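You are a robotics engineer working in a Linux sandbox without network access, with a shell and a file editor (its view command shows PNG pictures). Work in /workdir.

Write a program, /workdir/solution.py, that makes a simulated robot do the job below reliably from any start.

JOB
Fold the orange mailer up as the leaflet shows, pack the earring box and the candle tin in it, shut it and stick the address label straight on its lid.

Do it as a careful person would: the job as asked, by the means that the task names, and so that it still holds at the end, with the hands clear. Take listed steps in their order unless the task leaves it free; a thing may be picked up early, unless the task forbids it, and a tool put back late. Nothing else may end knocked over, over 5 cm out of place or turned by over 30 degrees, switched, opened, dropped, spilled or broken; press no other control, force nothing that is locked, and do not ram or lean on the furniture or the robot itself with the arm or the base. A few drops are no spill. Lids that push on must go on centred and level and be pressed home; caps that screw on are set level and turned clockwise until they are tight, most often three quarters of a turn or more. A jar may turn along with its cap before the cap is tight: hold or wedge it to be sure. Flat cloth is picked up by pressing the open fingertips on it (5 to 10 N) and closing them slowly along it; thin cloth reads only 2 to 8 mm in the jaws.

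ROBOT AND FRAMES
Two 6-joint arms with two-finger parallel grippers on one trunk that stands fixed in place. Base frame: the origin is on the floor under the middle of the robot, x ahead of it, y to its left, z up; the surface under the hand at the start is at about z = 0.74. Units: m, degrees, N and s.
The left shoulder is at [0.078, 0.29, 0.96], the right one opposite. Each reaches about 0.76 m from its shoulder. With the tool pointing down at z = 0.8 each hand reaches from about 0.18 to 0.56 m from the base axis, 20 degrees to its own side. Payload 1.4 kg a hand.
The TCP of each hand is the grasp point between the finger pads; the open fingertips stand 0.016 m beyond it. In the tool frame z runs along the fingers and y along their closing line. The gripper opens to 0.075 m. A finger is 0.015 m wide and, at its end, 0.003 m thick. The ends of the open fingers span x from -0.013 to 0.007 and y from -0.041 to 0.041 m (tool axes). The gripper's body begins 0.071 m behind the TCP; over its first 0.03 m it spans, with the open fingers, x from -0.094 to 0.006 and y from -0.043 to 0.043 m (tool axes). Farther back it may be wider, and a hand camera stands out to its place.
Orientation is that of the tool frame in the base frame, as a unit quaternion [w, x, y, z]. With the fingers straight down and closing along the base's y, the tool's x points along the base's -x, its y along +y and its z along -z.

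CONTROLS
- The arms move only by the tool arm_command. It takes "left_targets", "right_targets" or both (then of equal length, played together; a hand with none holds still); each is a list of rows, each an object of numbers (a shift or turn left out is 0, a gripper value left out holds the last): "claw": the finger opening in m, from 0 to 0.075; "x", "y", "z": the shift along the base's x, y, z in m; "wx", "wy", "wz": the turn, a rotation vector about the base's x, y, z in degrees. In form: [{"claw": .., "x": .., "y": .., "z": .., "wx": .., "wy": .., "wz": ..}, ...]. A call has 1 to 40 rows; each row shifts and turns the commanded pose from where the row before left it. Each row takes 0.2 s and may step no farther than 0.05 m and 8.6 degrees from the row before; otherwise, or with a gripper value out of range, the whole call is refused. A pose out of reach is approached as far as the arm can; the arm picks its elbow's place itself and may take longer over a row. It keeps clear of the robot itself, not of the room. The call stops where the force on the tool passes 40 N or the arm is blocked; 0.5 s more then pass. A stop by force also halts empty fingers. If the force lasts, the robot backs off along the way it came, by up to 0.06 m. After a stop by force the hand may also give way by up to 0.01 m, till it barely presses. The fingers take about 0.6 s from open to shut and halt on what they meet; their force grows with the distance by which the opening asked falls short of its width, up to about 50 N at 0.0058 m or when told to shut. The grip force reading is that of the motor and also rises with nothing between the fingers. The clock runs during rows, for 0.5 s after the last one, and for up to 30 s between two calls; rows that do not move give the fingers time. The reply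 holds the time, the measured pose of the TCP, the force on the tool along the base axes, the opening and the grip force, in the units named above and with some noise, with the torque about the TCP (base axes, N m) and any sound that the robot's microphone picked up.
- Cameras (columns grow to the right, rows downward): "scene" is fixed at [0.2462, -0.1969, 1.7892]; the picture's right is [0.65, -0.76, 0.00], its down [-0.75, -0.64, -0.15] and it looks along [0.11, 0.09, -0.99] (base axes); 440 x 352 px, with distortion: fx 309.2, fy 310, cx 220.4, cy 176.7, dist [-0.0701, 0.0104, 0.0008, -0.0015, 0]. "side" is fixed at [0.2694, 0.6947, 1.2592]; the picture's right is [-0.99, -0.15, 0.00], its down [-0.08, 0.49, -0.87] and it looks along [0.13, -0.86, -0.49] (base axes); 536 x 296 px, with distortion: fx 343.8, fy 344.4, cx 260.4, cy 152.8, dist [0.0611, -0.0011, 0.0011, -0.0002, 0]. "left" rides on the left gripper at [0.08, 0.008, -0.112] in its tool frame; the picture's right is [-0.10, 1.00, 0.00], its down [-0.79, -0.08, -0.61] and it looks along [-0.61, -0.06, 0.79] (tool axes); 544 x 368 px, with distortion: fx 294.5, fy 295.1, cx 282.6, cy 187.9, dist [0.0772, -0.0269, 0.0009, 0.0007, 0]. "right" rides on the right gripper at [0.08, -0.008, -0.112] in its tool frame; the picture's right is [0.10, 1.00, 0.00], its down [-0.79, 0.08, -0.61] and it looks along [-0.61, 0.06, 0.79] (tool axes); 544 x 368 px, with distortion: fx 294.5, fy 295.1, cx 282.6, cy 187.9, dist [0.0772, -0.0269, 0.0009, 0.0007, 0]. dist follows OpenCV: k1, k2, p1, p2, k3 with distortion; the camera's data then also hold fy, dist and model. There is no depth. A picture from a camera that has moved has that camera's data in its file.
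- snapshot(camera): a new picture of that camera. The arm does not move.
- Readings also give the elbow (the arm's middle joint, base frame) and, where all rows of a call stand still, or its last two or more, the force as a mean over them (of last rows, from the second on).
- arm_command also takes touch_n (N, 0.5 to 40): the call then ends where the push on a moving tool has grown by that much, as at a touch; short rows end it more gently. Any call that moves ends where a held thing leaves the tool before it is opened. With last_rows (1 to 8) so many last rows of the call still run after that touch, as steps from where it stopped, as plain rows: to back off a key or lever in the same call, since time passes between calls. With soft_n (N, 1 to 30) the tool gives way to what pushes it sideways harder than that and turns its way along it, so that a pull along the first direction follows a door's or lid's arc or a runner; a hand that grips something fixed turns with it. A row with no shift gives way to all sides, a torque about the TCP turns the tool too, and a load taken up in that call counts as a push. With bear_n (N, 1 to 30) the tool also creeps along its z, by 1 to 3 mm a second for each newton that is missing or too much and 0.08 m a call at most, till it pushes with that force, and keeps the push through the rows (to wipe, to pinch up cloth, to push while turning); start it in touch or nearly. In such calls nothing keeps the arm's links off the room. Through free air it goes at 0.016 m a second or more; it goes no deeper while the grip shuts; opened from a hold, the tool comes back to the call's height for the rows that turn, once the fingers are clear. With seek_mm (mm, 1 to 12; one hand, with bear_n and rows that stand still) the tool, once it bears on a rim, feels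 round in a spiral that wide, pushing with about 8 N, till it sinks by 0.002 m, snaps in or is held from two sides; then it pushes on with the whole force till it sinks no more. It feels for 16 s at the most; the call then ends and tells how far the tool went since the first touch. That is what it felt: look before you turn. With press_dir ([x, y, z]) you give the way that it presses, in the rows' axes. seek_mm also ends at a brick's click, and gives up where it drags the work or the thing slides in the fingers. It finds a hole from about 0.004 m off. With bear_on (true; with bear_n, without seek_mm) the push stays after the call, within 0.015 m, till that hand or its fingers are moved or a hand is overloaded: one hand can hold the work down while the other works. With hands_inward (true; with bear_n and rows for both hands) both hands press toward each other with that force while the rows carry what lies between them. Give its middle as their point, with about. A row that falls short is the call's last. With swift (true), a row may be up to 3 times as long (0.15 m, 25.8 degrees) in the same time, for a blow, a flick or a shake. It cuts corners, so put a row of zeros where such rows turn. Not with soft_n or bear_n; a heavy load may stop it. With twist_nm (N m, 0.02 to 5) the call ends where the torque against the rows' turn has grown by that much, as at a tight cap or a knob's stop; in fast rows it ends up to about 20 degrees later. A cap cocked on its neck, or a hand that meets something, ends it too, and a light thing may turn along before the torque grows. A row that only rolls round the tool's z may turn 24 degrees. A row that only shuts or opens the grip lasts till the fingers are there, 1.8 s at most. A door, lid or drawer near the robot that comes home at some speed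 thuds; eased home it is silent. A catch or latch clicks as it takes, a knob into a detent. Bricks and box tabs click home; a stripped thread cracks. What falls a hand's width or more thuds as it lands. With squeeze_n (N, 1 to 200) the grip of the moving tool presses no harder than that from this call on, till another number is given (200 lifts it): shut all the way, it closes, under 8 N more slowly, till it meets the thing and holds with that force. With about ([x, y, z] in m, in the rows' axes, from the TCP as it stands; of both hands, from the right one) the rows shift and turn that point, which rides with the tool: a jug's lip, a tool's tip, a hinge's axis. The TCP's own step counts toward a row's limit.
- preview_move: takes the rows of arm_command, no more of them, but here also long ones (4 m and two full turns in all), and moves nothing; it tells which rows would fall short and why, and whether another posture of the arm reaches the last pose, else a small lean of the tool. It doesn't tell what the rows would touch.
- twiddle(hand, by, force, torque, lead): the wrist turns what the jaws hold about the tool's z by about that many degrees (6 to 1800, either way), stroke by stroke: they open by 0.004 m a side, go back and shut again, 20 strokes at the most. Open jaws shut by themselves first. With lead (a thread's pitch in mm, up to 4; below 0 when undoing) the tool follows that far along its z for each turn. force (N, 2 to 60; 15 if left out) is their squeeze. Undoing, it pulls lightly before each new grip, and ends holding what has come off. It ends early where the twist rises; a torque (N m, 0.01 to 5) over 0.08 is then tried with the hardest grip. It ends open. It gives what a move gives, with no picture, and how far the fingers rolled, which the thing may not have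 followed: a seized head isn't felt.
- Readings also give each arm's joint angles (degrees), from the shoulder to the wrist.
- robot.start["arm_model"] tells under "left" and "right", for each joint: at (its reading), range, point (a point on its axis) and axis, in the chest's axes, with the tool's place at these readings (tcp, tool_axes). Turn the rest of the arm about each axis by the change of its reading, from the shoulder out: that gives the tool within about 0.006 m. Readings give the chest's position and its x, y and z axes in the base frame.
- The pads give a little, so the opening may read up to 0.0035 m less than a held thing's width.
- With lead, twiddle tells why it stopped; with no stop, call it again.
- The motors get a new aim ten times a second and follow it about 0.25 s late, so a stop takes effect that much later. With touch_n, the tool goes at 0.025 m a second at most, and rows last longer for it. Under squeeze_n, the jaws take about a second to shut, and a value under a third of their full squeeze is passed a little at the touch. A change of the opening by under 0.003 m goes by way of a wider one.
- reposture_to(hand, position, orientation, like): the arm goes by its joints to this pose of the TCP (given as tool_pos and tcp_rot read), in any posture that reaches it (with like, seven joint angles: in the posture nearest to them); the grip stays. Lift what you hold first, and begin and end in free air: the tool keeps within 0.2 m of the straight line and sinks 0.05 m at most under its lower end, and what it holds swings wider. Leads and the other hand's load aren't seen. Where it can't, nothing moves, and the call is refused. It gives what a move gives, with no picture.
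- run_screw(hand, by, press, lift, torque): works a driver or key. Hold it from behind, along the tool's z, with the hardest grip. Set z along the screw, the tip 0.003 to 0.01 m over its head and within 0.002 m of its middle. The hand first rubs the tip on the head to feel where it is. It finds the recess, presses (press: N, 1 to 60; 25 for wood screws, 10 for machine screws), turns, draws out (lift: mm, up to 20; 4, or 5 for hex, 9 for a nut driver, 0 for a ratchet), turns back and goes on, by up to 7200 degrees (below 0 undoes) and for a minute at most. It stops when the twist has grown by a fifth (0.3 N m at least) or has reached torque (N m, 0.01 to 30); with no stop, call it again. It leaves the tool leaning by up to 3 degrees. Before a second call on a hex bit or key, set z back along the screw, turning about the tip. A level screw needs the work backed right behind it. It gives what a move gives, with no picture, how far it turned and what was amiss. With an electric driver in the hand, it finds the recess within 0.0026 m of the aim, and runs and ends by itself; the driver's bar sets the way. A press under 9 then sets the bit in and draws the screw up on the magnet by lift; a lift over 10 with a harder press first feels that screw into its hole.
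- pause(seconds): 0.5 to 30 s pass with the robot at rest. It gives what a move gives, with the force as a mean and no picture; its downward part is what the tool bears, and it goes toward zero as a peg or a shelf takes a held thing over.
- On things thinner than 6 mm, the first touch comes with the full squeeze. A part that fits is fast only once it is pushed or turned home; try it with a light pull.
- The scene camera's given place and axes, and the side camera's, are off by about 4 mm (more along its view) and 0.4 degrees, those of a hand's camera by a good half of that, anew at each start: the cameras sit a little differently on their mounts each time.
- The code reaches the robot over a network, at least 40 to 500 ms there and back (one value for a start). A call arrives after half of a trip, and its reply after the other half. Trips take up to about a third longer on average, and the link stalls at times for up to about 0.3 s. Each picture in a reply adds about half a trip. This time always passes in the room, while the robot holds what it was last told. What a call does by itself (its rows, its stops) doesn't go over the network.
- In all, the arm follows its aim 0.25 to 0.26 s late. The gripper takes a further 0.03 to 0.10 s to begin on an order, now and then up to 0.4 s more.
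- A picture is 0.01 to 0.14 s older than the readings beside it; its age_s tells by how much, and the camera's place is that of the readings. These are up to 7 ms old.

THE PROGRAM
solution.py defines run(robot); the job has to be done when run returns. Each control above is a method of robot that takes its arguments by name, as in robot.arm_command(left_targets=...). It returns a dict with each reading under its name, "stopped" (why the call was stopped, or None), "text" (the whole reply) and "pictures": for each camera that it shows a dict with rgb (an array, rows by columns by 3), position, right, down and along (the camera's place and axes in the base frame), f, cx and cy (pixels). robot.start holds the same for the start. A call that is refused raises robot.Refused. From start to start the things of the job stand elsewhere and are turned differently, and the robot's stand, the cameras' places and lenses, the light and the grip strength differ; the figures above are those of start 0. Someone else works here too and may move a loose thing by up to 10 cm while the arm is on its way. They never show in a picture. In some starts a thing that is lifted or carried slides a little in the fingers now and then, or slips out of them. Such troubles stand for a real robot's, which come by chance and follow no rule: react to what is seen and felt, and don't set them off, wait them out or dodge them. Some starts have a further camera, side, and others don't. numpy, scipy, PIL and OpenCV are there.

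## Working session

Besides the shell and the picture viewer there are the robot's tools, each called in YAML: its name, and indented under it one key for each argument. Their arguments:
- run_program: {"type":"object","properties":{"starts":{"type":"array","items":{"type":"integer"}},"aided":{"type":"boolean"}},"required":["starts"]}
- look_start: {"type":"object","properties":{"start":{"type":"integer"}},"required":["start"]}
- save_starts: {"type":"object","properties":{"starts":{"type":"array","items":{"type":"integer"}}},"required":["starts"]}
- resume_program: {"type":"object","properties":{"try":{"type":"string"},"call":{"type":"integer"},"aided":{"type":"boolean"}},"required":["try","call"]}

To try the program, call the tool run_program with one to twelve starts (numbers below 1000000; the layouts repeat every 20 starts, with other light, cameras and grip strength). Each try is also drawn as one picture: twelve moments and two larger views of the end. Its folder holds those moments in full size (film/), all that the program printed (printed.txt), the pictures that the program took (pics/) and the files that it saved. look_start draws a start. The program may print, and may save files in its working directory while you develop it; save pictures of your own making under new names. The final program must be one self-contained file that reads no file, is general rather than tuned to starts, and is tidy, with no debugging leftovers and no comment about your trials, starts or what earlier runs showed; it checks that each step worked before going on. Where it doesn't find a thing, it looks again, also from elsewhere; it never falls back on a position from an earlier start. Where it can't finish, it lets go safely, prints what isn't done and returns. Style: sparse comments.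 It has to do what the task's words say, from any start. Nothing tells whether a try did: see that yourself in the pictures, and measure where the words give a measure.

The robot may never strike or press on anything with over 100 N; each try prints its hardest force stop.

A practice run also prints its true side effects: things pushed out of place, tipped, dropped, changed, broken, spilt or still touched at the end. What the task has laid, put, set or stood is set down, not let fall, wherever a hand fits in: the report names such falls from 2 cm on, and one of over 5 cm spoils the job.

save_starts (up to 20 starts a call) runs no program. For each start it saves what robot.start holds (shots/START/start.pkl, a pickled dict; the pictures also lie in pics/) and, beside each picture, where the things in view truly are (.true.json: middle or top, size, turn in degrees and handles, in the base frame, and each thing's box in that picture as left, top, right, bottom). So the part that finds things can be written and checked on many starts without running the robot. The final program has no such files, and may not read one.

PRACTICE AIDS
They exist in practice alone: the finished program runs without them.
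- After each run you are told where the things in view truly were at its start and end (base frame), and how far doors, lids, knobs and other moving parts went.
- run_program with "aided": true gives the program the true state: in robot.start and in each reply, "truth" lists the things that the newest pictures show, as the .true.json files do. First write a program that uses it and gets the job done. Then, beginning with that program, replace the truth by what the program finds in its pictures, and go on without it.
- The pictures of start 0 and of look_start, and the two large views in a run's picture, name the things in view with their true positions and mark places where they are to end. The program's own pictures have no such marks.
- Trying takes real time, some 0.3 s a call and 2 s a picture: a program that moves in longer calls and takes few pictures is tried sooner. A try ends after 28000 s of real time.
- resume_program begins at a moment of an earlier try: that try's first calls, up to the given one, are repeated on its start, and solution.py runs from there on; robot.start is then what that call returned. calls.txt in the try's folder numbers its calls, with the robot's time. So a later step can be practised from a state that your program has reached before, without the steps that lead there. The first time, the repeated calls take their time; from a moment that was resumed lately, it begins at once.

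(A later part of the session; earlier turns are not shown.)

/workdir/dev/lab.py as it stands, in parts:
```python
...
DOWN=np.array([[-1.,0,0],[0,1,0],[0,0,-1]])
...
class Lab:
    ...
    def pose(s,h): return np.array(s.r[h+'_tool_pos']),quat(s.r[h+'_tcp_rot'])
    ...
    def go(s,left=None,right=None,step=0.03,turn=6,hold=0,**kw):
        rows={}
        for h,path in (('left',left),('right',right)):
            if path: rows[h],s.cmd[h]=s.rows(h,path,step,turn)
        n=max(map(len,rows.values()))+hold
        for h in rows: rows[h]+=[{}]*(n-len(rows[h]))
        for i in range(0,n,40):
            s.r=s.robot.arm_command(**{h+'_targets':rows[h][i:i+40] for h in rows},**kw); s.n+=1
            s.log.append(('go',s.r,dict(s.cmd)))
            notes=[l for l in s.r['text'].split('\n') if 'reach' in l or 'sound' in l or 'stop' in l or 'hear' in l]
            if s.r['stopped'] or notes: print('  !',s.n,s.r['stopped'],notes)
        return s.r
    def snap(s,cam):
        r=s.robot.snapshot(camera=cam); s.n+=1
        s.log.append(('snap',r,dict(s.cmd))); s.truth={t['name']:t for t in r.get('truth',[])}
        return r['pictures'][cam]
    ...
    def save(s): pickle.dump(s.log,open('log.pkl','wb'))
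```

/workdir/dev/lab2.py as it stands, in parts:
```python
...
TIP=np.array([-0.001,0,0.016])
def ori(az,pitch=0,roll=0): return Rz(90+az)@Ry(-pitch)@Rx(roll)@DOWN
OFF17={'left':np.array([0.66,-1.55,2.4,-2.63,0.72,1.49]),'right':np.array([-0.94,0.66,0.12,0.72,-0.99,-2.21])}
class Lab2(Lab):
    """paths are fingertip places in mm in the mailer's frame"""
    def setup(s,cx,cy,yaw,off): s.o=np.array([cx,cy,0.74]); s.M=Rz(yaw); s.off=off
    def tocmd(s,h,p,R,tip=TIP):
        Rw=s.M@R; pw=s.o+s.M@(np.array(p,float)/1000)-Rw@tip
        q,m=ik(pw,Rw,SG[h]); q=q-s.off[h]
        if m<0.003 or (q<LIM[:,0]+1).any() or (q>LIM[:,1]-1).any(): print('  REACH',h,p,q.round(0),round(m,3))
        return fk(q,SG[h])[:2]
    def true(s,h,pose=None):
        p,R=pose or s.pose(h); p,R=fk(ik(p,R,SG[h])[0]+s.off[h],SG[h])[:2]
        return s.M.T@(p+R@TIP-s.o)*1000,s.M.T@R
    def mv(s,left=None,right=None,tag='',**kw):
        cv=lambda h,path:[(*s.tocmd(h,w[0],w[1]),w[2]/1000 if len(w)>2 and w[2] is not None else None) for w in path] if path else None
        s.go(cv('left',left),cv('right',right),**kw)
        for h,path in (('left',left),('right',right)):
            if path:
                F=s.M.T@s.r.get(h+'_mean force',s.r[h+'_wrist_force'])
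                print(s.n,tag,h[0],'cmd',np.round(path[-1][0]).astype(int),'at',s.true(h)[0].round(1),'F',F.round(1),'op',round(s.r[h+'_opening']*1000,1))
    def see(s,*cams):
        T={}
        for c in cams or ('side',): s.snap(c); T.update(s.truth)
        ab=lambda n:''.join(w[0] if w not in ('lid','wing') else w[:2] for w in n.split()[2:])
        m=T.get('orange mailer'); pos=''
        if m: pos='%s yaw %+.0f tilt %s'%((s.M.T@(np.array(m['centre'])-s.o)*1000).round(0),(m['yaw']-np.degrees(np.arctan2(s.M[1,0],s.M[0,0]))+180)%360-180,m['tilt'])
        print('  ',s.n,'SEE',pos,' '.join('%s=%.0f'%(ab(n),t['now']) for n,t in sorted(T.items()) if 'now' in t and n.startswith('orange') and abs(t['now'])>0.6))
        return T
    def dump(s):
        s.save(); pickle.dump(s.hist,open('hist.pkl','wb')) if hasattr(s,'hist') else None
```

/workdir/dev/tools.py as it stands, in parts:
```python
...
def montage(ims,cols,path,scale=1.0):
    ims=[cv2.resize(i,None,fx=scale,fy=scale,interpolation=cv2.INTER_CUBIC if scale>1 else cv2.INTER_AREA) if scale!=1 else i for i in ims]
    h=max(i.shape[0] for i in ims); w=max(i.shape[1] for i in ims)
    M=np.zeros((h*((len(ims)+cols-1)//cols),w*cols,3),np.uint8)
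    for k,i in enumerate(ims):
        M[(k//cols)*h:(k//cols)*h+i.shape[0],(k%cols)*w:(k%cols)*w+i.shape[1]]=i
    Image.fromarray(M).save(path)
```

```bash
cd /workdir; head -12 runs/006_start17/printed.txt | cut -c1-600; cd dev; python3 -c "
import pickle
log=pickle.load(open('../runs/006_start17/log.pkl','rb'))
for k in (2,3,4): print('\n'.join(l for l in log[k][1]['text'].split('\n') if not l.startswith(('right','chest','truth'))),'\n')
"; cat ../runs/006_start17/calls.txt | head -8
```

```text
[ 0.         0.5       -0.8660254]
2  l cmd [-55  20  10] at [-55.4  24.1  14.9] F [-0.3  0.2  0.9] op 0.0
2  r cmd [  60 -105   60] at [  58.6 -104.5   61.8] F [-0.4  0.2  0.7] op 0.0
  ! 3 stopped in row 3 (left hand): the force on the tool passed its limit at 40 N (the readings are from after the stop); the commanded pose is now the measured one ['stops so far: 1, the hardest at 40 N', 'stopped in row 3 (left hand): the force on the tool passed its limit at 40 N (the readings are from after the stop); the commanded pose is now the measured one']
3  l cmd [-55  20  -6] at [-55.3  25.4   7.7] F [-6.3 -7.4 29. ] op 0.0
  ! 4 None ['stops so far: 1, the hardest at 40 N']
4  l cmd [-55  50  -6] at [-54.2  55.1   9.4] F [-0.6 -2.4  0.5] op 0.0
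   5 SEE [0. 0. 2.] yaw +0 tilt 0 
  ! 6 None ['stops so far: 1, the hardest at 40 N']
6  l cmd [-54  55 -12] at [-53.6  60.4   7.1] F [-0.5 -3.1  2. ] op 0.0
   7 SEE [-0.  1.  2.] yaw +0 tilt 0 
  ! 8 None ['stops so far: 1, the hardest at 40 N']
t: 5.8
left_tool_pos: [0.4054, 0.0517, 0.7646]
left_tcp_rot: [0.218, 0.466, 0.849, -0.123]
left_wrist_force: [0.1, -0.4, 0.7]
left_mean force: [0.26, 0.22, 0.87]
left_wrist_torque: [0.01, 0.01, -0.01]
left_opening: 0.0
left_gripper_force: 41.0
left_joint angles: [33.2, 35.7, 0.0, 112.6, 5.0, 78.2, -21.4]
left_elbow: [0.2059, 0.2053, 1.1748]
left joints allow a turn about the tool's z of: [100.0, -140.0] 

t: 6.8
left_tool_pos: [0.4066, 0.0515, 0.7571]
left_tcp_rot: [0.221, 0.465, 0.848, -0.124]
left_wrist_force: [0.1, 0.4, 0.0]
left_mean force: [-6.53, 7.14, 29.02]
left_wrist_torque: [0.02, -0.03, 0.02]
left_opening: 0.0
left_gripper_force: 0.0
left_joint angles: [33.2, 36.9, 0.0, 112.8, 3.3, 78.1, -21.4]
left_elbow: [0.2084, 0.2034, 1.1705]
left joints allow a turn about the tool's z of: [100.0, -140.0]
stops so far: 1, the hardest at 40 N
stopped in row 3 (left hand): the force on the tool passed its limit at 40 N (the readings are from after the stop); the commanded pose is now the measured one 

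t: 9.0
left_tool_pos: [0.4355, 0.0473, 0.7586]
left_tcp_rot: [0.225, 0.465, 0.848, -0.121]
left_wrist_force: [-1.8, 0.9, 0.4]
left_mean force: [-2.32, 0.93, 0.48]
left_wrist_torque: [0.01, -0.02, 0.02]
left_opening: 0.0
left_gripper_force: 0.0
left_joint angles: [31.6, 40.6, 0.0, 105.4, 6.8, 77.7, -22.8]
left_elbow: [0.2239, 0.1943, 1.1569]
left joints allow a turn about the tool's z of: [90.0, -140.0]
stops so far: 1, the hardest at 40 N 

1 1.8 s arm_command
2 5.8 s arm_command
3 6.8 s arm_command
4 9.0 s arm_command
5 9.1 s snapshot
6 10.4 s arm_command
7 10.5 s snapshot
8 12.0 s arm_command
```

View /workdir/runs/006_start17/pics/000_side.png

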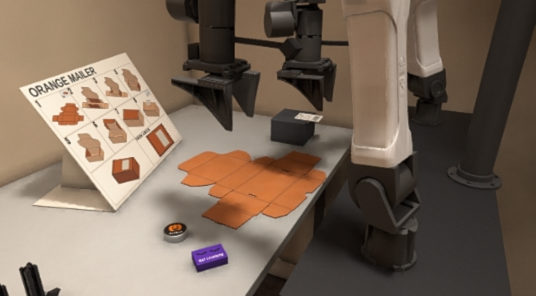

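```bash
cd /workdir
python3 - <<'EOF'
s=open('/workdir/dev/lab.py').read()
s=s.replace("""if 'reach' in l or 'sound' in l or 'stop' in l or 'hear' in l]
            if s.r['stopped'] or notes: print('  !',s.n,s.r['stopped'],notes)""","""if not l.startswith(('t:','left_','right_','chest','truth','stops so far','stopped')) and 'joints allow' not in l]
            if s.r['stopped'] or notes: print('  !',s.n,s.r['stopped'],notes)
            if s.r['stopped'] and 'measured one' in s.r['stopped']:
                for h in rows: s.cmd[h]=s.pose(h)
                break""")
open('/workdir/dev/lab.py','w').write(s)
EOF
cat > solution.py <<'EOF'
import sys; sys.path.insert(0,'/workdir/dev')
from lab2 import *
def run(robot):
    L=Lab2(robot); L.setup(0.376,-0.01,-97,OFF17)
    try:
        A=ori(50,30); B=ori(0,0,-30)
        L.go(left=[([0.3,0.2,0.9],DOWN,0.002)],right=[([0.3,-0.2,0.9],DOWN,0.002)])
        L.mv(right=[((20,-5,40),A),((20,-5,15),A)],left=[((-218,25,40),B),((-218,25,12),B)],hold=2)
        L.mv(right=[((20,-5,-14),A)],left=[((-218,25,-3),B)],hold=2,step=0.004)
        L.see('side','left')
        L.mv(left=[((-198,25,-3),B)],hold=2,step=0.004)
        L.see('side')
        L.mv(left=[((-195,25,15),B)],hold=2,step=0.005)
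        L.see('side','left')
        for a in (30,60,90):
            L.mv(left=[((-83-100*np.cos(np.radians(a)),25,100*np.sin(np.radians(a))),B)],hold=2,step=0.008)
            L.see('side')
        L.mv(left=[((-200,25,100),B)],hold=2,step=0.01)
        L.see('side','left')
        robot.pause(seconds=10); L.see('side')
    finally: L.save()
EOF
```

```text
(no output)
```

run_program:
  starts: [17]
  aided: true

```text
start 17: the program ran to its end; ended at 34 s after 21 calls; force stops 0; side effects: order box is still touched; picture: runs/007_start17/film.png
truly, at the start (base frame, m): orange mailer middle [0.376, -0.01, 0.741], turned -97.0 degrees; earring box middle [0.351, 0.301, 0.748], turned -130.0 degrees; orange mailer inside top [0.38, -0.011, 0.743], turned -97.0 degrees; candle tin middle [0.451, 0.268, 0.748], turned -139.0 degrees; address label middle [0.388, -0.325, 0.815], turned -88.0 degrees; orange mailer right front ear middle [0.285, -0.102, 0.741], turned to -0.0 degrees (shut 90.0, open 0.0); orange mailer front wall middle [0.296, 0.0, 0.741], turned to 0.0 degrees (shut 90.0, open 0.0); orange mailer right outer wall middle [0.362, -0.122, 0.741], turned to -0.0 degrees (shut 90.0, open 0.0); orange mailer right wall top middle [0.358, -0.154, 0.741], turned to -0.0 degrees (shut 90.0, open 0.0); orange mailer right inner wall middle [0.354, -0.185, 0.741], turned to -0.0 degrees (shut 90.0, open 0.0); orange mailer left inner wall middle [0.398, 0.165, 0.741], turned to -0.0 degrees (shut 90.0, open 0.0); orange mailer left wall top middle [0.394, 0.134, 0.741], turned to -0.0 degrees (shut 90.0, open 0.0); orange mailer left front ear middle [0.31, 0.101, 0.741], turned to -0.0 degrees (shut 90.0, open 0.0);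 orange mailer left outer wall middle [0.39, 0.102, 0.741], turned to -0.0 degrees (shut 90.0, open 0.0); orange mailer right back ear middle [0.442, -0.121, 0.741], turned to 0.0 degrees (shut 90.0, open 0.0); orange mailer back wall middle [0.456, -0.02, 0.741], turned to -0.0 degrees (shut 90.0, open 0.0)
truly, at the end (base frame, m): orange mailer middle [0.379, -0.007, 0.741], turned -97.0 degrees; earring box middle [0.351, 0.301, 0.748], turned -130.0 degrees; orange mailer inside top [0.383, -0.008, 0.743], turned -97.0 degrees; candle tin middle [0.451, 0.268, 0.748], turned -139.0 degrees; address label middle [0.388, -0.325, 0.815], turned -88.0 degrees; orange mailer front wall middle [0.3, 0.003, 0.742], turned to 0.0 degrees (shut 90.0, open 0.0); orange mailer right outer wall middle [0.365, -0.119, 0.741], turned to 0.0 degrees (shut 90.0, open 0.0); orange mailer back wall middle [0.459, -0.017, 0.741], turned to 0.0 degrees (shut 90.0, open 0.0); orange mailer right front ear middle [0.288, -0.099, 0.742], turned to 0.0 degrees (shut 90.0, open 0.0); orange mailer right back ear middle [0.445, -0.119, 0.742], turned to 0.0 degrees (shut 90.0, open 0.0); orange mailer left inner wall middle [0.401, 0.168, 0.742], turned to -0.0 degrees (shut 90.0, open 0.0); orange mailer right wall top middle [0.361, -0.151, 0.742], turned to -0.0 degrees (shut 90.0, open 0.0); orange mailer left wall top middle [0.397, 0.137, 0.742], turned to -0.0 degrees (shut 90.0, open 0.0); orange mailer left outer wall middle [0.393, 0.105, 0.742], turned to 0.0 degrees (shut 90.0, open 0.0); orange mailer right inner wall middle [0.357, -0.182, 0.742], turned to -0.0 degrees (shut 90.0, open 0.0); orange mailer left front ear middle [0.314, 0.104, 0.742], turned to 0.0 degrees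 (shut 90.0, open 0.0)
truly, parts that move: orange mailer right front ear turns from 90 (shut) to 0 (open) degrees: -0 at the start, -0 to -0 on the way, 0 at the end; orange mailer front wall turns from 90 (shut) to 0 (open) degrees: 0 at the start, 0 to 0 on the way, 0 at the end; orange mailer right outer wall turns from 90 (shut) to 0 (open) degrees: -0 at the start, -0 to -0 on the way, 0 at the end; orange mailer right wall top turns from 90 (shut) to 0 (open) degrees: -0 at the start, -0 to -0 on the way, -0 at the end; orange mailer right inner wall turns from 90 (shut) to 0 (open) degrees: -0 at the start, -0 to -0 on the way, -0 at the end; orange mailer left inner wall turns from 90 (shut) to 0 (open) degrees: -0 at the start, -0 to -0 on the way, -0 at the end; orange mailer left wall top turns from 90 (shut) to 0 (open) degrees: -0 at the start, -0 to -0 on the way, -0 at the end; orange mailer left front ear turns from 90 (shut) to 0 (open) degrees: -0 at the start, -0 to -0 on the way, 0 at the end
2  l cmd [-218   25   12] at [-219.6   25.1   18. ] F [ 0.5 -1.8  1. ] op 1.9
2  r cmd [20 -5 15] at [20.1  0.7 19.3] F [0.1 0.2 1.1] op 2.7
3  l cmd [-218   25   -3] at [-219.6   27.3    2. ] F [ 0.1 -0.7  1.6] op 1.9
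3  r cmd [ 20  -5 -14] at [15.3  2.6  4.1] F [ 2.9 -2.3  8. ] op 2.7
   5 SEE [-2.  3.  1.] yaw +0 tilt 0 
6  l cmd [-198   25   -3] at [-212.3   28.9    2.2] F [-5.   1.9  4.3] op 1.9
   7 SEE [-3.  3.  1.] yaw +0 tilt 0 
8  l cmd [-195   25   15] at [-200.5   24.9    7.6] F [-0.8  2.4 -1.4] op 2.2
   10 SEE [-3.  3.  1.] yaw +0 tilt 0 
11  l cmd [-170   25   50] at [-174.8   24.2   41.6] F [-0.5  1.2 -1.1] op 2.2
   12 SEE [-3.  3.  1.] yaw +0 tilt 0 
13  l cmd [-133   25   87] at [-137.    20.9   77.1] F [-0.4  0.1 -1.3] op 2.2
   14 SEE [-3.  3.  1.] yaw +0 tilt 0 
15  l cmd [-83  25 100] at [-85.7  19.1  93.4] F [-0.5 -0.2 -1.3] op 2.2
   16 SEE [-3.  3.  1.] yaw +0 tilt 0 
17  l cmd [-200   25  100] at [-199.5   21.6   98.9] F [ 1.1 -1.9 -0.4] op 2.2
   19 SEE [-3.  3.  1.] yaw +0 tilt 0 
   20 SEE [-3.  3.  1.] yaw +0 tilt 0
```

```bash
cd /workdir/dev; cat > m.py <<'EOF'
#!/usr/bin/env python3
"""m.py RUN cam[,cam] [scale] [cols] [first] [last] [crop x0,y0,x1,y1]: montage of a run's pictures into v/a.png"""
import sys,os; from tools import *
run=sorted(glob.glob('/workdir/runs/%s*'%sys.argv[1]))[-1] if sys.argv[1]!='-' else sorted(glob.glob('/workdir/runs/*'),key=os.path.getmtime)[-1]
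cams=sys.argv[2].split(','); A=sys.argv[3:]+[None]*6
fs=sorted(f for c in cams for f in glob.glob(f'{run}/pics/*_{c}.png') if not f.endswith(f'000_{c}.png'))
fs=fs[int(A[2]) if A[2] else None:int(A[3]) if A[3] and A[3]!='e' else None]
ims=[]
for f in fs:
    im=np.array(Image.open(f).convert('RGB'))
    if 'left' in f or 'right' in f: im=im[::-1,::-1]
    elif A[4]: x0,y0,x1,y1=map(int,A[4].split(',')); im=im[y0:y1,x0:x1]
    sc=float(A[0] or 1); im=cv2.resize(np.ascontiguousarray(im),None,fx=sc,fy=sc,interpolation=cv2.INTER_CUBIC if sc>1 else cv2.INTER_AREA)
    cv2.putText(im,os.path.basename(f)[:-4],(4,14),0,0.5,(0,255,0),1); ims.append(im)
montage(ims,int(A[1] or 3),'/workdir/v/a.png'); print(run,len(ims))
EOF
python3 m.py - left 1.3 3
```

```text
/workdir/runs/007_start17 3
```

View /workdir/v/a.png

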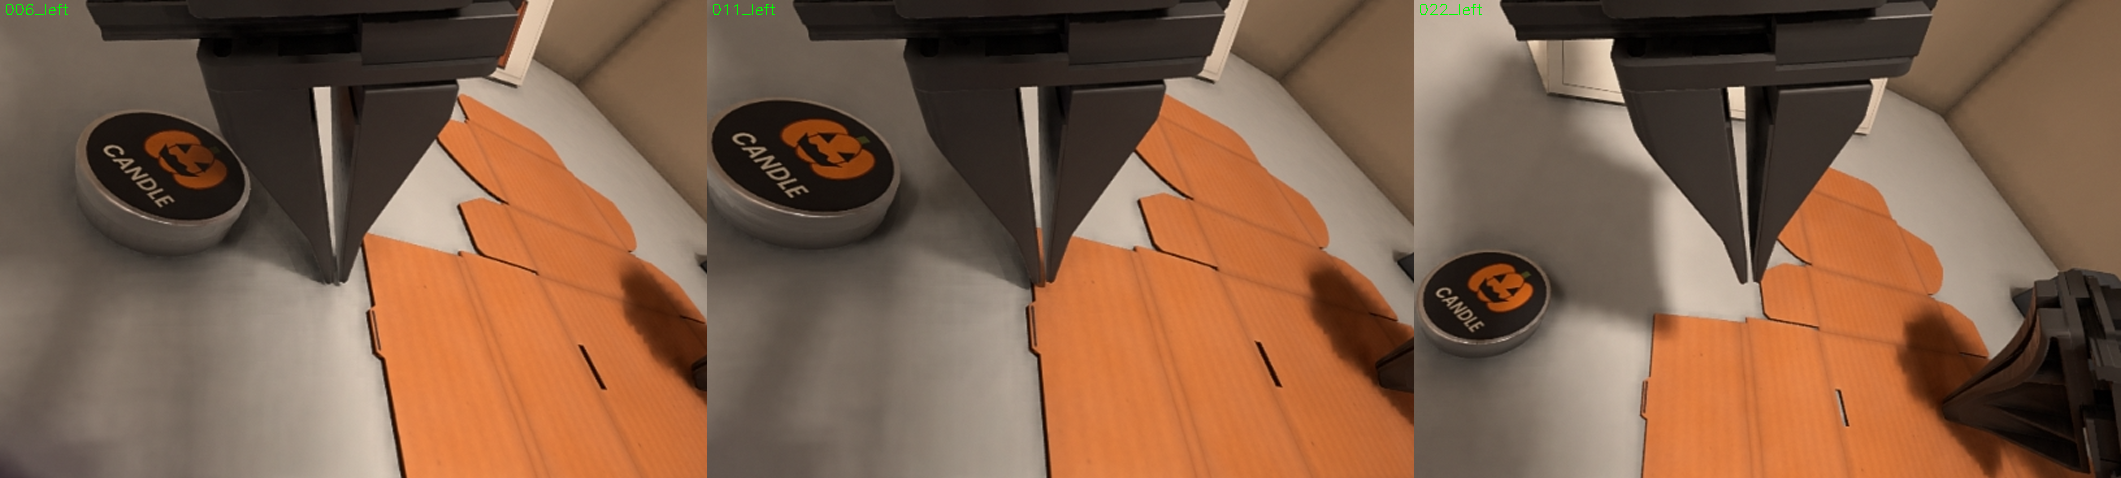

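```bash
cd /workdir; python3 - <<'EOF'
s=open('/workdir/dev/lab2.py').read()
s=s.replace("""        cv=lambda h,path:[(*s.tocmd(h,w[0],w[1]),w[2]/1000 if len(w)>2 and w[2] is not None else None) for w in path] if path else None
""","""        def cv(h,path):
            out=[]
            for w in path or []:
                if len(w)>2 and w[2] is not None: s.claw[h]=w[2]/1000
                if len(w)>3: s.finger[h]=w[3]
                out.append((*s.tocmd(h,w[0],w[1],s.tip(h)),s.claw[h]))
            return out or None
""")
s=s.replace("s.off=off\n","s.off=off\n    claw={'left':0.075,'right':0.075}; finger={'left':0,'right':0}\n    def tip(s,h,o=None): return TIP+[0,s.finger[h]*(s.claw[h] if o is None else o)/2,0]\n")
s=s.replace("p+R@TIP-s.o","p+R@s.tip(h,s.r[h+'_opening'])-s.o")
s=s[:s.index("    def dump")]+'''    def keep(s):
        s.states[s.n]=pickle.dumps((s.cmd,s.o,s.M,s.off,dict(s.claw),dict(s.finger)))
    states={}
    def go(s,*a,**k):
        r=Lab.go(s,*a,**k)
        if hasattr(s,'o'): s.keep()
        return r
    def pause(s,t): s.r=s.robot.pause(seconds=t); s.n+=1; s.keep()
    def save(s): Lab.save(s); pickle.dump(s.states,open('states.pkl','wb'))
    def resume(s,run,n):
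        import glob
        s.states=pickle.load(open(glob.glob('/workdir/runs/%s_*/states.pkl'%run)[0],'rb')); s.n=n
        s.states={k:v for k,v in s.states.items() if k<=n}
        s.cmd,s.o,s.M,s.off,s.claw,s.finger=pickle.loads(s.states[max(s.states)])
    def track(s,*cams):
        m=s.see(*cams)['orange mailer']; s.setup(*m['centre'][:2],m['yaw'],s.off); s.keep()
'''
open('/workdir/dev/lab2.py','w').write(s)
EOF
cat > solution.py <<'EOF'
import sys; sys.path.insert(0,'/workdir/dev')
from lab2 import *
def run(robot):
    L=Lab2(robot); L.setup(0.376,-0.01,-97,OFF17)
    try:
        A=ori(50,30); B=ori(0,0,-20)
        L.go(left=[([0.3,0.2,0.9],DOWN,0.03)],right=[([0.3,-0.2,0.9],DOWN,0.002)])
        L.mv(right=[((20,-5,40),A,2),((20,-5,15),A)],left=[((-215,25,40),B,30,1),((-215,25,12),B)],hold=2)
        L.mv(right=[((20,-5,-18),A)],left=[((-215,25,-5),B)],hold=2,step=0.004)
        L.track('side'); L.snap('left')
        L.mv(left=[((-192,25,-3),B)],hold=2,step=0.004)
        L.see('side','left')
        for z in (3,8,13,20):
            L.mv(left=[((-192,25,z),B)],hold=2,step=0.004)
            L.see('left')
        for a in (30,60,90):
            L.mv(left=[((-83-100*np.cos(np.radians(a)),25,100*np.sin(np.radians(a))),B)],hold=2,step=0.008)
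            L.see('side')
        L.mv(left=[((-200,25,100),B)],hold=2,step=0.01)
        L.see('side','left')
        L.pause(10); L.see('side')
    finally: L.save()
EOF
```

```text
(no output)
```

run_program:
  starts: [17]
  aided: true

```text
start 17: the program ran to its end; ended at 39 s after 27 calls; force stops 0; side effects: order box is still touched; picture: runs/008_start17/film.png
truly, at the start (base frame, m): orange mailer middle [0.376, -0.01, 0.741], turned -97.0 degrees; earring box middle [0.351, 0.301, 0.748], turned -130.0 degrees; orange mailer inside top [0.38, -0.011, 0.743], turned -97.0 degrees; candle tin middle [0.451, 0.268, 0.748], turned -139.0 degrees; address label middle [0.388, -0.325, 0.815], turned -88.0 degrees; orange mailer right front ear middle [0.285, -0.102, 0.741], turned to -0.0 degrees (shut 90.0, open 0.0); orange mailer front wall middle [0.296, 0.0, 0.741], turned to 0.0 degrees (shut 90.0, open 0.0); orange mailer right outer wall middle [0.362, -0.122, 0.741], turned to -0.0 degrees (shut 90.0, open 0.0); orange mailer right wall top middle [0.358, -0.154, 0.741], turned to -0.0 degrees (shut 90.0, open 0.0); orange mailer right inner wall middle [0.354, -0.185, 0.741], turned to -0.0 degrees (shut 90.0, open 0.0); orange mailer left inner wall middle [0.398, 0.165, 0.741], turned to -0.0 degrees (shut 90.0, open 0.0); orange mailer left wall top middle [0.394, 0.134, 0.741], turned to -0.0 degrees (shut 90.0, open 0.0); orange mailer left front ear middle [0.31, 0.101, 0.741], turned to -0.0 degrees (shut 90.0, open 0.0); orange mailer left outer wall middle [0.39, 0.102, 0.741], turned to -0.0 degrees (shut 90.0, open 0.0); orange mailer right back ear middle [0.442, -0.121, 0.741], turned to 0.0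 degrees (shut 90.0, open 0.0); orange mailer back wall middle [0.456, -0.02, 0.741], turned to -0.0 degrees (shut 90.0, open 0.0)
truly, at the end (base frame, m): orange mailer middle [0.381, -0.006, 0.741], turned -97.0 degrees; earring box middle [0.351, 0.301, 0.748], turned -130.0 degrees; orange mailer inside top [0.385, -0.006, 0.743], turned -97.0 degrees; candle tin middle [0.451, 0.268, 0.748], turned -139.0 degrees; address label middle [0.388, -0.325, 0.815], turned -88.0 degrees; orange mailer front wall middle [0.302, 0.005, 0.742], turned to 0.1 degrees (shut 90.0, open 0.0); orange mailer back wall middle [0.461, -0.016, 0.741], turned to 0.0 degrees (shut 90.0, open 0.0); orange mailer right outer wall middle [0.367, -0.117, 0.742], turned to 0.0 degrees (shut 90.0, open 0.0); orange mailer right front ear middle [0.29, -0.097, 0.742], turned to 0.0 degrees (shut 90.0, open 0.0); orange mailer right back ear middle [0.447, -0.117, 0.742], turned to 0.0 degrees (shut 90.0, open 0.0); orange mailer left inner wall middle [0.403, 0.169, 0.743], turned to -0.0 degrees (shut 90.0, open 0.0); orange mailer right wall top middle [0.363, -0.149, 0.742], turned to -0.0 degrees (shut 90.0, open 0.0); orange mailer left wall top middle [0.399, 0.138, 0.742], turned to -0.0 degrees (shut 90.0, open 0.0); orange mailer left outer wall middle [0.395, 0.106, 0.742], turned to 0.6 degrees (shut 90.0, open 0.0); orange mailer left front ear middle [0.316, 0.106, 0.742], turned to 0.0 degrees (shut 90.0, open 0.0); orange mailer right inner wall middle [0.359, -0.18, 0.742], turned to -0.0 degrees (shut 90.0, open 0.0)
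truly, parts that move: orange mailer right front ear turns from 90 (shut) to 0 (open) degrees: -0 at the start, -0 to -0 on the way, 0 at the end; orange mailer front wall turns from 90 (shut) to 0 (open) degrees: 0 at the start, 0 to 0.1 on the way, 0.1 at the end; orange mailer right outer wall turns from 90 (shut) to 0 (open) degrees: -0 at the start, -0 to -0 on the way, 0 at the end; orange mailer right wall top turns from 90 (shut) to 0 (open) degrees: -0 at the start, -0 to -0 on the way, -0 at the end; orange mailer right inner wall turns from 90 (shut) to 0 (open) degrees: -0 at the start, -0 to -0 on the way, -0 at the end; orange mailer left inner wall turns from 90 (shut) to 0 (open) degrees: -0 at the start, -0 to -0 on the way, -0 at the end; orange mailer left wall top turns from 90 (shut) to 0 (open) degrees: -0 at the start, -0 to -0 on the way, -0 at the end; orange mailer left front ear turns from 90 (shut) to 0 (open) degrees: -0 at the start, -0 to -0 on the way, 0 at the end
2  l cmd [-215   25   12] at [-216.6   26.8   18.8] F [ 0.3 -1.4  1. ] op 30.3
2  r cmd [20 -5 15] at [20.4  0.5 19. ] F [0.2 0.  1.1] op 2.7
3  l cmd [-215   25   -5] at [-216.2   28.9    0.9] F [-0.4  0.2  2.7] op 30.2
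3  r cmd [ 20  -5 -18] at [12.7  4.6  3.8] F [ 3.9 -3.1 12.1] op 2.7
   4 SEE [-4.  3.  1.] yaw +0 tilt 0 
6  l cmd [-192   25   -3] at [-199.    23.9    1.2] F [-1.7 -3.1  0.8] op 30.3
   8 SEE [-0.  1.  1.] yaw +0 tilt 0 
9  l cmd [-192   25    3] at [-199.    23.9    1.4] F [-2.1 -2.   0. ] op 30.3
   10 SEE [-0.  1.  1.] yaw +0 tilt 0 
11  l cmd [-192   25    8] at [-199.    23.8    2.7] F [-1.9 -1.3 -0.9] op 30.3
   12 SEE [-0.  1.  1.] yaw +0 tilt 0 
13  l cmd [-192   25   13] at [-199.2   22.     3.9] F [-1.3  0.1 -1.1] op 30.3
   14 SEE [-0.  1.  1.] yaw +0 tilt 0 low=1
15  l cmd [-192   25   20] at [-197.5   21.    10.5] F [-0.4  0.9 -1.4] op 30.3
   16 SEE [-0.  1.  1.] yaw +0 tilt 0 low=1
17  l cmd [-170   25   50] at [-175.2   21.5   39.8] F [ 0.2  0.2 -1.5] op 30.3
   18 SEE [-0.  1.  1.] yaw +0 tilt 0 low=1
19  l cmd [-133   25   87] at [-137.1   22.8   77.9] F [-0.1  0.5 -1.5] op 30.3
   20 SEE [-0.  1.  1.] yaw +0 tilt 0 low=1
21  l cmd [-83  25 100] at [-84.3  26.4 101.3] F [-1.1 -3.2 -0.6] op 30.3
   22 SEE [-0.  1.  1.] yaw +0 tilt 0 low=1
23  l cmd [-200   25  100] at [-199.7   25.8   94.6] F [ 0.1  2.  -0.7] op 30.3
   25 SEE [-0.  1.  1.] yaw +0 tilt 0 low=1
   27 SEE [-0.  1.  1.] yaw +0 tilt 0
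```

```bash
cd /workdir/dev; python3 m.py - left 1 3
```

```text
/workdir/runs/008_start17 7
```

View /workdir/v/a.png

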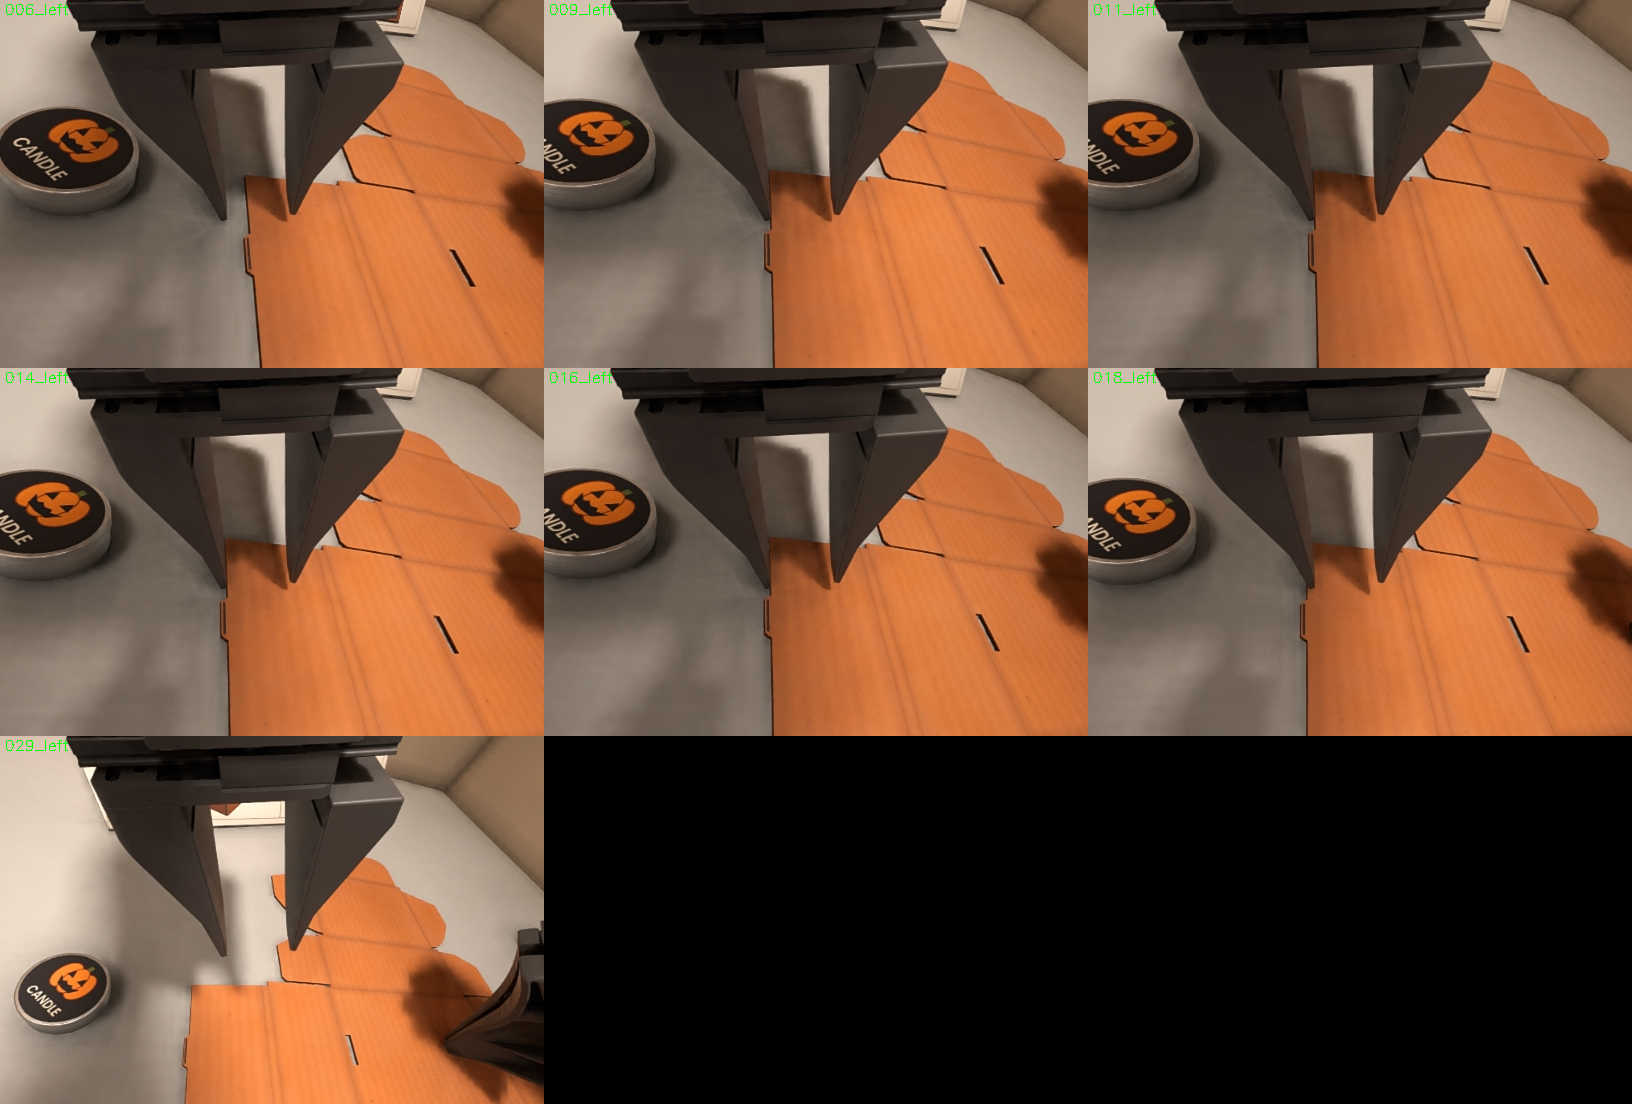

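```bash
cd /workdir; cat > solution.py <<'EOF'
import sys; sys.path.insert(0,'/workdir/dev')
from lab2 import *
def run(robot):
    L=Lab2(robot); L.resume('008',6)
    try:
        A=ori(50,30); B=ori(0,0,-20)
        L.mv(left=[((-175,25,-3),B)],right=[((15,-5,-22),A)],hold=2,step=0.004)
        L.see('side','left')
        for z in (3,8,13,20,30):
            L.mv(left=[((-175,25,z),B)],hold=2,step=0.003)
            L.see('left')
        for a in (30,60,90):
            L.mv(left=[((-83-100*np.cos(np.radians(a)),25,100*np.sin(np.radians(a))),B)],hold=2,step=0.008)
            L.see('side')
        L.mv(left=[((-200,25,100),B)],hold=2,step=0.01)
        L.see('side','left')
        L.pause(10); L.see('side')
    finally: L.save()
EOF
```

```text
(no output)
```

resume_program:
  try: "008_start17"
  call: 6
  aided: true

```text
start 17: the program ran to its end; ended at 43 s after 24 calls; force stops 0; side effects: order box is still touched; picture: runs/009_start17/film.png
truly, at the start (base frame, m): orange mailer middle [0.376, -0.01, 0.741], turned -97.0 degrees; earring box middle [0.351, 0.301, 0.748], turned -130.0 degrees; orange mailer inside top [0.38, -0.011, 0.743], turned -97.0 degrees; candle tin middle [0.451, 0.268, 0.748], turned -139.0 degrees; address label middle [0.388, -0.325, 0.815], turned -88.0 degrees; orange mailer right front ear middle [0.285, -0.102, 0.741], turned to -0.0 degrees (shut 90.0, open 0.0); orange mailer front wall middle [0.296, 0.0, 0.741], turned to 0.0 degrees (shut 90.0, open 0.0); orange mailer right outer wall middle [0.362, -0.122, 0.741], turned to -0.0 degrees (shut 90.0, open 0.0); orange mailer right wall top middle [0.358, -0.154, 0.741], turned to -0.0 degrees (shut 90.0, open 0.0); orange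 mailer right inner wall middle [0.354, -0.185, 0.741], turned to -0.0 degrees (shut 90.0, open 0.0); orange mailer left inner wall middle [0.398, 0.165, 0.741], turned to -0.0 degrees (shut 90.0, open 0.0); orange mailer left wall top middle [0.394, 0.134, 0.741], turned to -0.0 degrees (shut 90.0, open 0.0); orange mailer left front ear middle [0.31, 0.101, 0.741], turned to -0.0 degrees (shut 90.0, open 0.0); orange mailer left outer wall middle [0.39, 0.102, 0.741], turned to -0.0 degrees (shut 90.0, open 0.0); orange mailer right back ear middle [0.442, -0.121, 0.741], turned to 0.0 degrees (shut 90.0, open 0.0); orange mailer back wall middle [0.456, -0.02, 0.741], turned to -0.0 degrees (shut 90.0, open 0.0)
truly, at the end (base frame, m): orange mailer middle [0.386, -0.001, 0.741], turned -97.0 degrees; earring box middle [0.351, 0.301, 0.748], turned -130.0 degrees; orange mailer inside top [0.39, -0.002, 0.743], turned -97.0 degrees; candle tin middle [0.451, 0.268, 0.748], turned -139.0 degrees; address label middle [0.388, -0.325, 0.815], turned -88.0 degrees; orange mailer front wall middle [0.306, 0.009, 0.742], turned to 0.1 degrees (shut 90.0, open 0.0); orange mailer back wall middle [0.466, -0.011, 0.741], turned to 0.0 degrees (shut 90.0, open 0.0); orange mailer right outer wall middle [0.372, -0.113, 0.742], turned to 0.0 degrees (shut 90.0, open 0.0); orange mailer right front ear middle [0.294, -0.093, 0.742], turned to 0.0 degrees (shut 90.0, open 0.0); orange mailer right back ear middle [0.451, -0.113, 0.742], turned to 0.0 degrees (shut 90.0, open 0.0); orange mailer left inner wall middle [0.408, 0.174, 0.742], turned to 0.9 degrees (shut 90.0, open 0.0); orange mailer right wall top middle [0.367, -0.145, 0.742], turned to -0.0 degrees (shut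 90.0, open 0.0); orange mailer left wall top middle [0.404, 0.143, 0.742], turned to 0.8 degrees (shut 90.0, open 0.0); orange mailer left outer wall middle [0.4, 0.111, 0.741], turned to 0.0 degrees (shut 90.0, open 0.0); orange mailer left front ear middle [0.32, 0.111, 0.742], turned to 0.0 degrees (shut 90.0, open 0.0); orange mailer left back ear middle [0.477, 0.091, 0.742], turned to 0.0 degrees (shut 90.0, open 0.0)
truly, parts that move: orange mailer right front ear turns from 90 (shut) to 0 (open) degrees: -0 at the start, -0 to -0 on the way, 0 at the end; orange mailer front wall turns from 90 (shut) to 0 (open) degrees: 0 at the start, 0 to 0.1 on the way, 0.1 at the end; orange mailer right outer wall turns from 90 (shut) to 0 (open) degrees: -0 at the start, -0 to -0 on the way, 0 at the end; orange mailer right wall top turns from 90 (shut) to 0 (open) degrees: -0 at the start, -0 to -0 on the way, -0 at the end; orange mailer right inner wall turns from 90 (shut) to 0 (open) degrees: -0 at the start, -0 to -0 on the way, -0 at the end; orange mailer left inner wall turns from 90 (shut) to 0 (open) degrees: -0 at the start, -0 to 1 on the way, 0.9 at the end; orange mailer left wall top turns from 90 (shut) to 0 (open) degrees: -0 at the start, -0 to 1 on the way, 0.8 at the end; orange mailer left front ear turns from 90 (shut) to 0 (open) degrees: -0 at the start, -0 to -0 on the way, 0 at the end
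7  l cmd [-175   25   -3] at [-198.   24.    1.] F [-5.8 -1.7  4.7] op 31.0
7  r cmd [ 15  -5 -22] at [16.8  1.5  3.2] F [ 9.6 -6.7 19.1] op 2.8
   9 SEE [-0.  1.  1.] yaw +0 tilt 0 
10  l cmd [-175   25    3] at [-197.9   24.     1.1] F [-5.5 -0.8  2.1] op 30.9
   11 SEE [-0.  1.  1.] yaw +0 tilt 0 
12  l cmd [-175   25    8] at [-198.    24.     1.4] F [-4.7 -1.   0. ] op 30.9
   13 SEE [-0.  1.  1.] yaw +0 tilt 0 
14  l cmd [-175   25   13] at [-198.2   23.8    1.7] F [-4.9  0.8 -1.6] op 30.9
   15 SEE [-0.  1.  1.] yaw +0 tilt 0 
16  l cmd [-175   25   20] at [-198.2   23.8    7.8] F [-4.8  0.2 -1.1] op 30.9
   17 SEE [-0.  1.  1.] yaw +0 tilt 0 liw=1 low=2 lwt=1
18  l cmd [-175   25   30] at [-180.8   21.1   20.4] F [-0.9  0.5 -1.5] op 30.4
   19 SEE [-2.  4.  1.] yaw +0 tilt 0 liw=1 lwt=1
20  l cmd [-170   25   50] at [-174.7   21.5   40.1] F [-0.4  0.1 -1.5] op 30.4
   21 SEE [-3.  4.  1.] yaw +0 tilt 0 liw=1 lwt=1
22  l cmd [-133   25   87] at [-137.5   22.8   77.2] F [ 0.   0.2 -1.1] op 30.4
   23 SEE [-5.  4.  1.] yaw +0 tilt 0 liw=1 lwt=1
24  l cmd [-83  25 100] at [-84.6  25.   98.3] F [-0.5 -2.3 -0.6] op 30.4
   25 SEE [-5.  4.  1.] yaw +0 tilt 0 lwt=1
26  l cmd [-200   25  100] at [-199.    24.7   95.2] F [ 0.3  2.5 -0.4] op 30.4
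   28 SEE [-5.  4.  1.] yaw +0 tilt 0 liw=1 lwt=1
   30 SEE [-6.  5.  1.] yaw +0 tilt 0 liw=1 lwt=1
```

```bash
cd /workdir; cat > solution.py <<'EOF'
import sys; sys.path.insert(0,'/workdir/dev')
from lab2 import *
def run(robot):
    L=Lab2(robot); L.resume('008',3)
    try:
        A=ori(50,30)
        L.mv(right=[((13,-2,-14),A)],hold=2,step=0.004)
        for roll,push,st in ((-20,28,0.01),(-8,28,0.01),(-35,28,0.01),(-8,40,0.015),(-50,30,0.01)):
            B=ori(0,0,roll); op=40
            L.track('side')
            L.mv(left=[((-214,25,20),B,op,1),((-214,25,10),B)],hold=1)
            L.mv(left=[((-214,25,-7),B),((-204+push,25,-5),B)],hold=2,step=0.004,tag='push')
            L.mv(left=[((-204+push,25,10),B),((-200+push,25,35),B)],hold=2,step=st,tag='lift')
            T=L.see('left')
            if T.get('orange mailer left outer wall',{}).get('now',0)>5: break
            L.mv(left=[((-214,25,35),B)])
        else: return
        for a in (30,60,90):
            L.mv(left=[((-83-100*np.cos(np.radians(a)),25,100*np.sin(np.radians(a))),B)],hold=2,step=0.008)
            L.see('side')
        L.mv(left=[((-200,25,100),B)],hold=2,step=0.01)
        L.see('side','left')
        L.pause(10); L.see('side')
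    finally: L.save()
EOF
```

```text
(no output)
```

resume_program:
  try: "008_start17"
  call: 3
  aided: true

```text
start 17: the program ran to its end; ended at 47 s after 23 calls; force stops 0; side effects: order box is still touched; picture: runs/010_start17/film.png
truly, at the start (base frame, m): orange mailer middle [0.376, -0.01, 0.741], turned -97.0 degrees; earring box middle [0.351, 0.301, 0.748], turned -130.0 degrees; orange mailer inside top [0.38, -0.011, 0.743], turned -97.0 degrees; candle tin middle [0.451, 0.268, 0.748], turned -139.0 degrees; address label middle [0.388, -0.325, 0.815], turned -88.0 degrees; orange mailer right front ear middle [0.285, -0.102, 0.741], turned to -0.0 degrees (shut 90.0, open 0.0); orange mailer front wall middle [0.296, 0.0, 0.741], turned to 0.0 degrees (shut 90.0, open 0.0); orange mailer right outer wall middle [0.362, -0.122, 0.741], turned to -0.0 degrees (shut 90.0, open 0.0); orange mailer right wall top middle [0.358, -0.154, 0.741], turned to -0.0 degrees (shut 90.0, open 0.0); orange mailer right inner wall middle [0.354, -0.185, 0.741], turned to -0.0 degrees (shut 90.0, open 0.0); orange mailer left inner wall middle [0.398, 0.165, 0.741], turned to -0.0 degrees (shut 90.0, open 0.0); orange mailer left wall top middle [0.394, 0.134, 0.741], turned to -0.0 degrees (shut 90.0, open 0.0); orange mailer left front ear middle [0.31, 0.101, 0.741], turned to -0.0 degrees (shut 90.0, open 0.0); orange mailer left outer wall middle [0.39, 0.102, 0.741], turned to -0.0 degrees (shut 90.0, open 0.0); orange mailer right back ear middle [0.442, -0.121, 0.741], turned to 0.0 degrees (shut 90.0, open 0.0); orange mailer back wall middle [0.456, -0.02, 0.741], turned to -0.0 degrees (shut 90.0, open 0.0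)
truly, at the end (base frame, m): orange mailer middle [0.384, -0.003, 0.741], turned -97.0 degrees; earring box middle [0.351, 0.301, 0.748], turned -130.0 degrees; orange mailer inside top [0.388, -0.003, 0.743], turned -97.0 degrees; candle tin middle [0.451, 0.268, 0.748], turned -139.0 degrees; address label middle [0.388, -0.325, 0.815], turned -88.0 degrees; orange mailer left inner wall middle [0.404, 0.156, 0.79], turned to 0.9 degrees (shut 90.0, open 0.0); orange mailer front wall middle [0.304, 0.007, 0.742], turned to 0.1 degrees (shut 90.0, open 0.0); orange mailer back wall middle [0.464, -0.013, 0.741], turned to 0.0 degrees (shut 90.0, open 0.0); orange mailer right outer wall middle [0.37, -0.114, 0.741], turned to 0.0 degrees (shut 90.0, open 0.0); orange mailer left wall top middle [0.401, 0.136, 0.766], turned to 25.3 degrees (shut 90.0, open 0.0); orange mailer right front ear middle [0.292, -0.094, 0.742], turned to 0.0 degrees (shut 90.0, open 0.0); orange mailer right back ear middle [0.449, -0.114, 0.742], turned to 0.0 degrees (shut 90.0, open 0.0); orange mailer right wall top middle [0.365, -0.146, 0.742], turned to -0.0 degrees (shut 90.0, open 0.0); orange mailer left outer wall middle [0.398, 0.107, 0.753], turned to 22.2 degrees (shut 90.0, open 0.0); orange mailer left back ear middle [0.475, 0.089, 0.742], turned to 0.0 degrees (shut 90.0, open 0.0); orange mailer left front ear middle [0.318, 0.109, 0.742], turned to 0.0 degrees (shut 90.0, open 0.0)
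truly, parts that move: orange mailer right front ear turns from 90 (shut) to 0 (open) degrees: -0 at the start, -0 to -0 on the way, 0 at the end; orange mailer front wall turns from 90 (shut) to 0 (open) degrees: 0 at the start, 0 to 0.1 on the way, 0.1 at the end; orange mailer right outer wall turns from 90 (shut) to 0 (open) degrees: -0 at the start, -0 to -0 on the way, 0 at the end; orange mailer right wall top turns from 90 (shut) to 0 (open) degrees: -0 at the start, -0 to -0 on the way, -0 at the end; orange mailer right inner wall turns from 90 (shut) to 0 (open) degrees: -0 at the start, -0 to -0 on the way, -0 at the end; orange mailer left inner wall turns from 90 (shut) to 0 (open) degrees: -0 at the start, -0 to 14.5 on the way, 0.9 at the end; orange mailer left wall top turns from 90 (shut) to 0 (open) degrees: -0 at the start, -0 to 51.9 on the way, 25.3 at the end; orange mailer left front ear turns from 90 (shut) to 0 (open) degrees: -0 at the start, -0 to -0 on the way, 0 at the end
4  r cmd [ 13  -2 -14] at [9.1 7.2 4.3] F [ 4.7 -3.   9.3] op 2.8
   5 SEE [-7.  6.  1.] yaw +0 tilt 0 
6  l cmd [-214   25   10] at [-214.4   21.2    6.8] F [ 0.6 -3.  -0.1] op 40.3
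7 push l cmd [-176   25   -5] at [-198.5   27.3    1. ] F [-5.3  0.7  3. ] op 41.0
8 lift l cmd [-172   25   35] at [-175.8   22.7   25.4] F [-0.5 -0.  -0.8] op 40.2
   9 SEE [-1. -0.  1.] yaw +0 tilt 0 
10  l cmd [-214   25   35] at [-214.    21.1   26.5] F [-0.3  1.3 -1.3] op 40.2
   11 SEE [-1. -0.  1.] yaw +0 tilt 0 
12  l cmd [-214   25   10] at [-213.5   28.5   16.2] F [-0.2 -0.4  1.8] op 40.2
13 push l cmd [-176   25   -5] at [-198.    27.2    0.8] F [-5.5 -3.4  1.8] op 40.7
14 lift l cmd [-172   25   35] at [-195.2   26.5   27.3] F [-4.2  0.8 -1. ] op 40.7
   15 SEE [0. 0. 1.] yaw +0 tilt 0 liw=6 low=7 lwt=6
16  l cmd [-170   25   50] at [-190.6   26.7   40.7] F [-3.4  0.5 -1.3] op 40.5
   17 SEE [0. 0. 1.] yaw +0 tilt 0 liw=9 low=10 lwt=10
18  l cmd [-133   25   87] at [-146.3   26.4   80.9] F [-2.2 -1.2 -0.7] op 40.8
   19 SEE [0. 0. 1.] yaw +0 tilt 0 liw=14 low=20 lwt=47
20  l cmd [-83  25 100] at [-92.   26.4 103.8] F [-2.6 -3.1  0.2] op 40.6
   21 SEE [-0.  1.  1.] yaw +0 tilt 0 liw=11 low=52 lwt=52
22  l cmd [-200   25  100] at [-198.2   24.3   95.9] F [ 0.5  3.9 -0.3] op 39.9
   24 SEE [-0.  1.  1.] yaw +0 tilt 0 liw=1 low=22 lwt=25
   26 SEE [-0.  1.  1.] yaw +0 tilt 0 liw=1 low=22 lwt=25
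```

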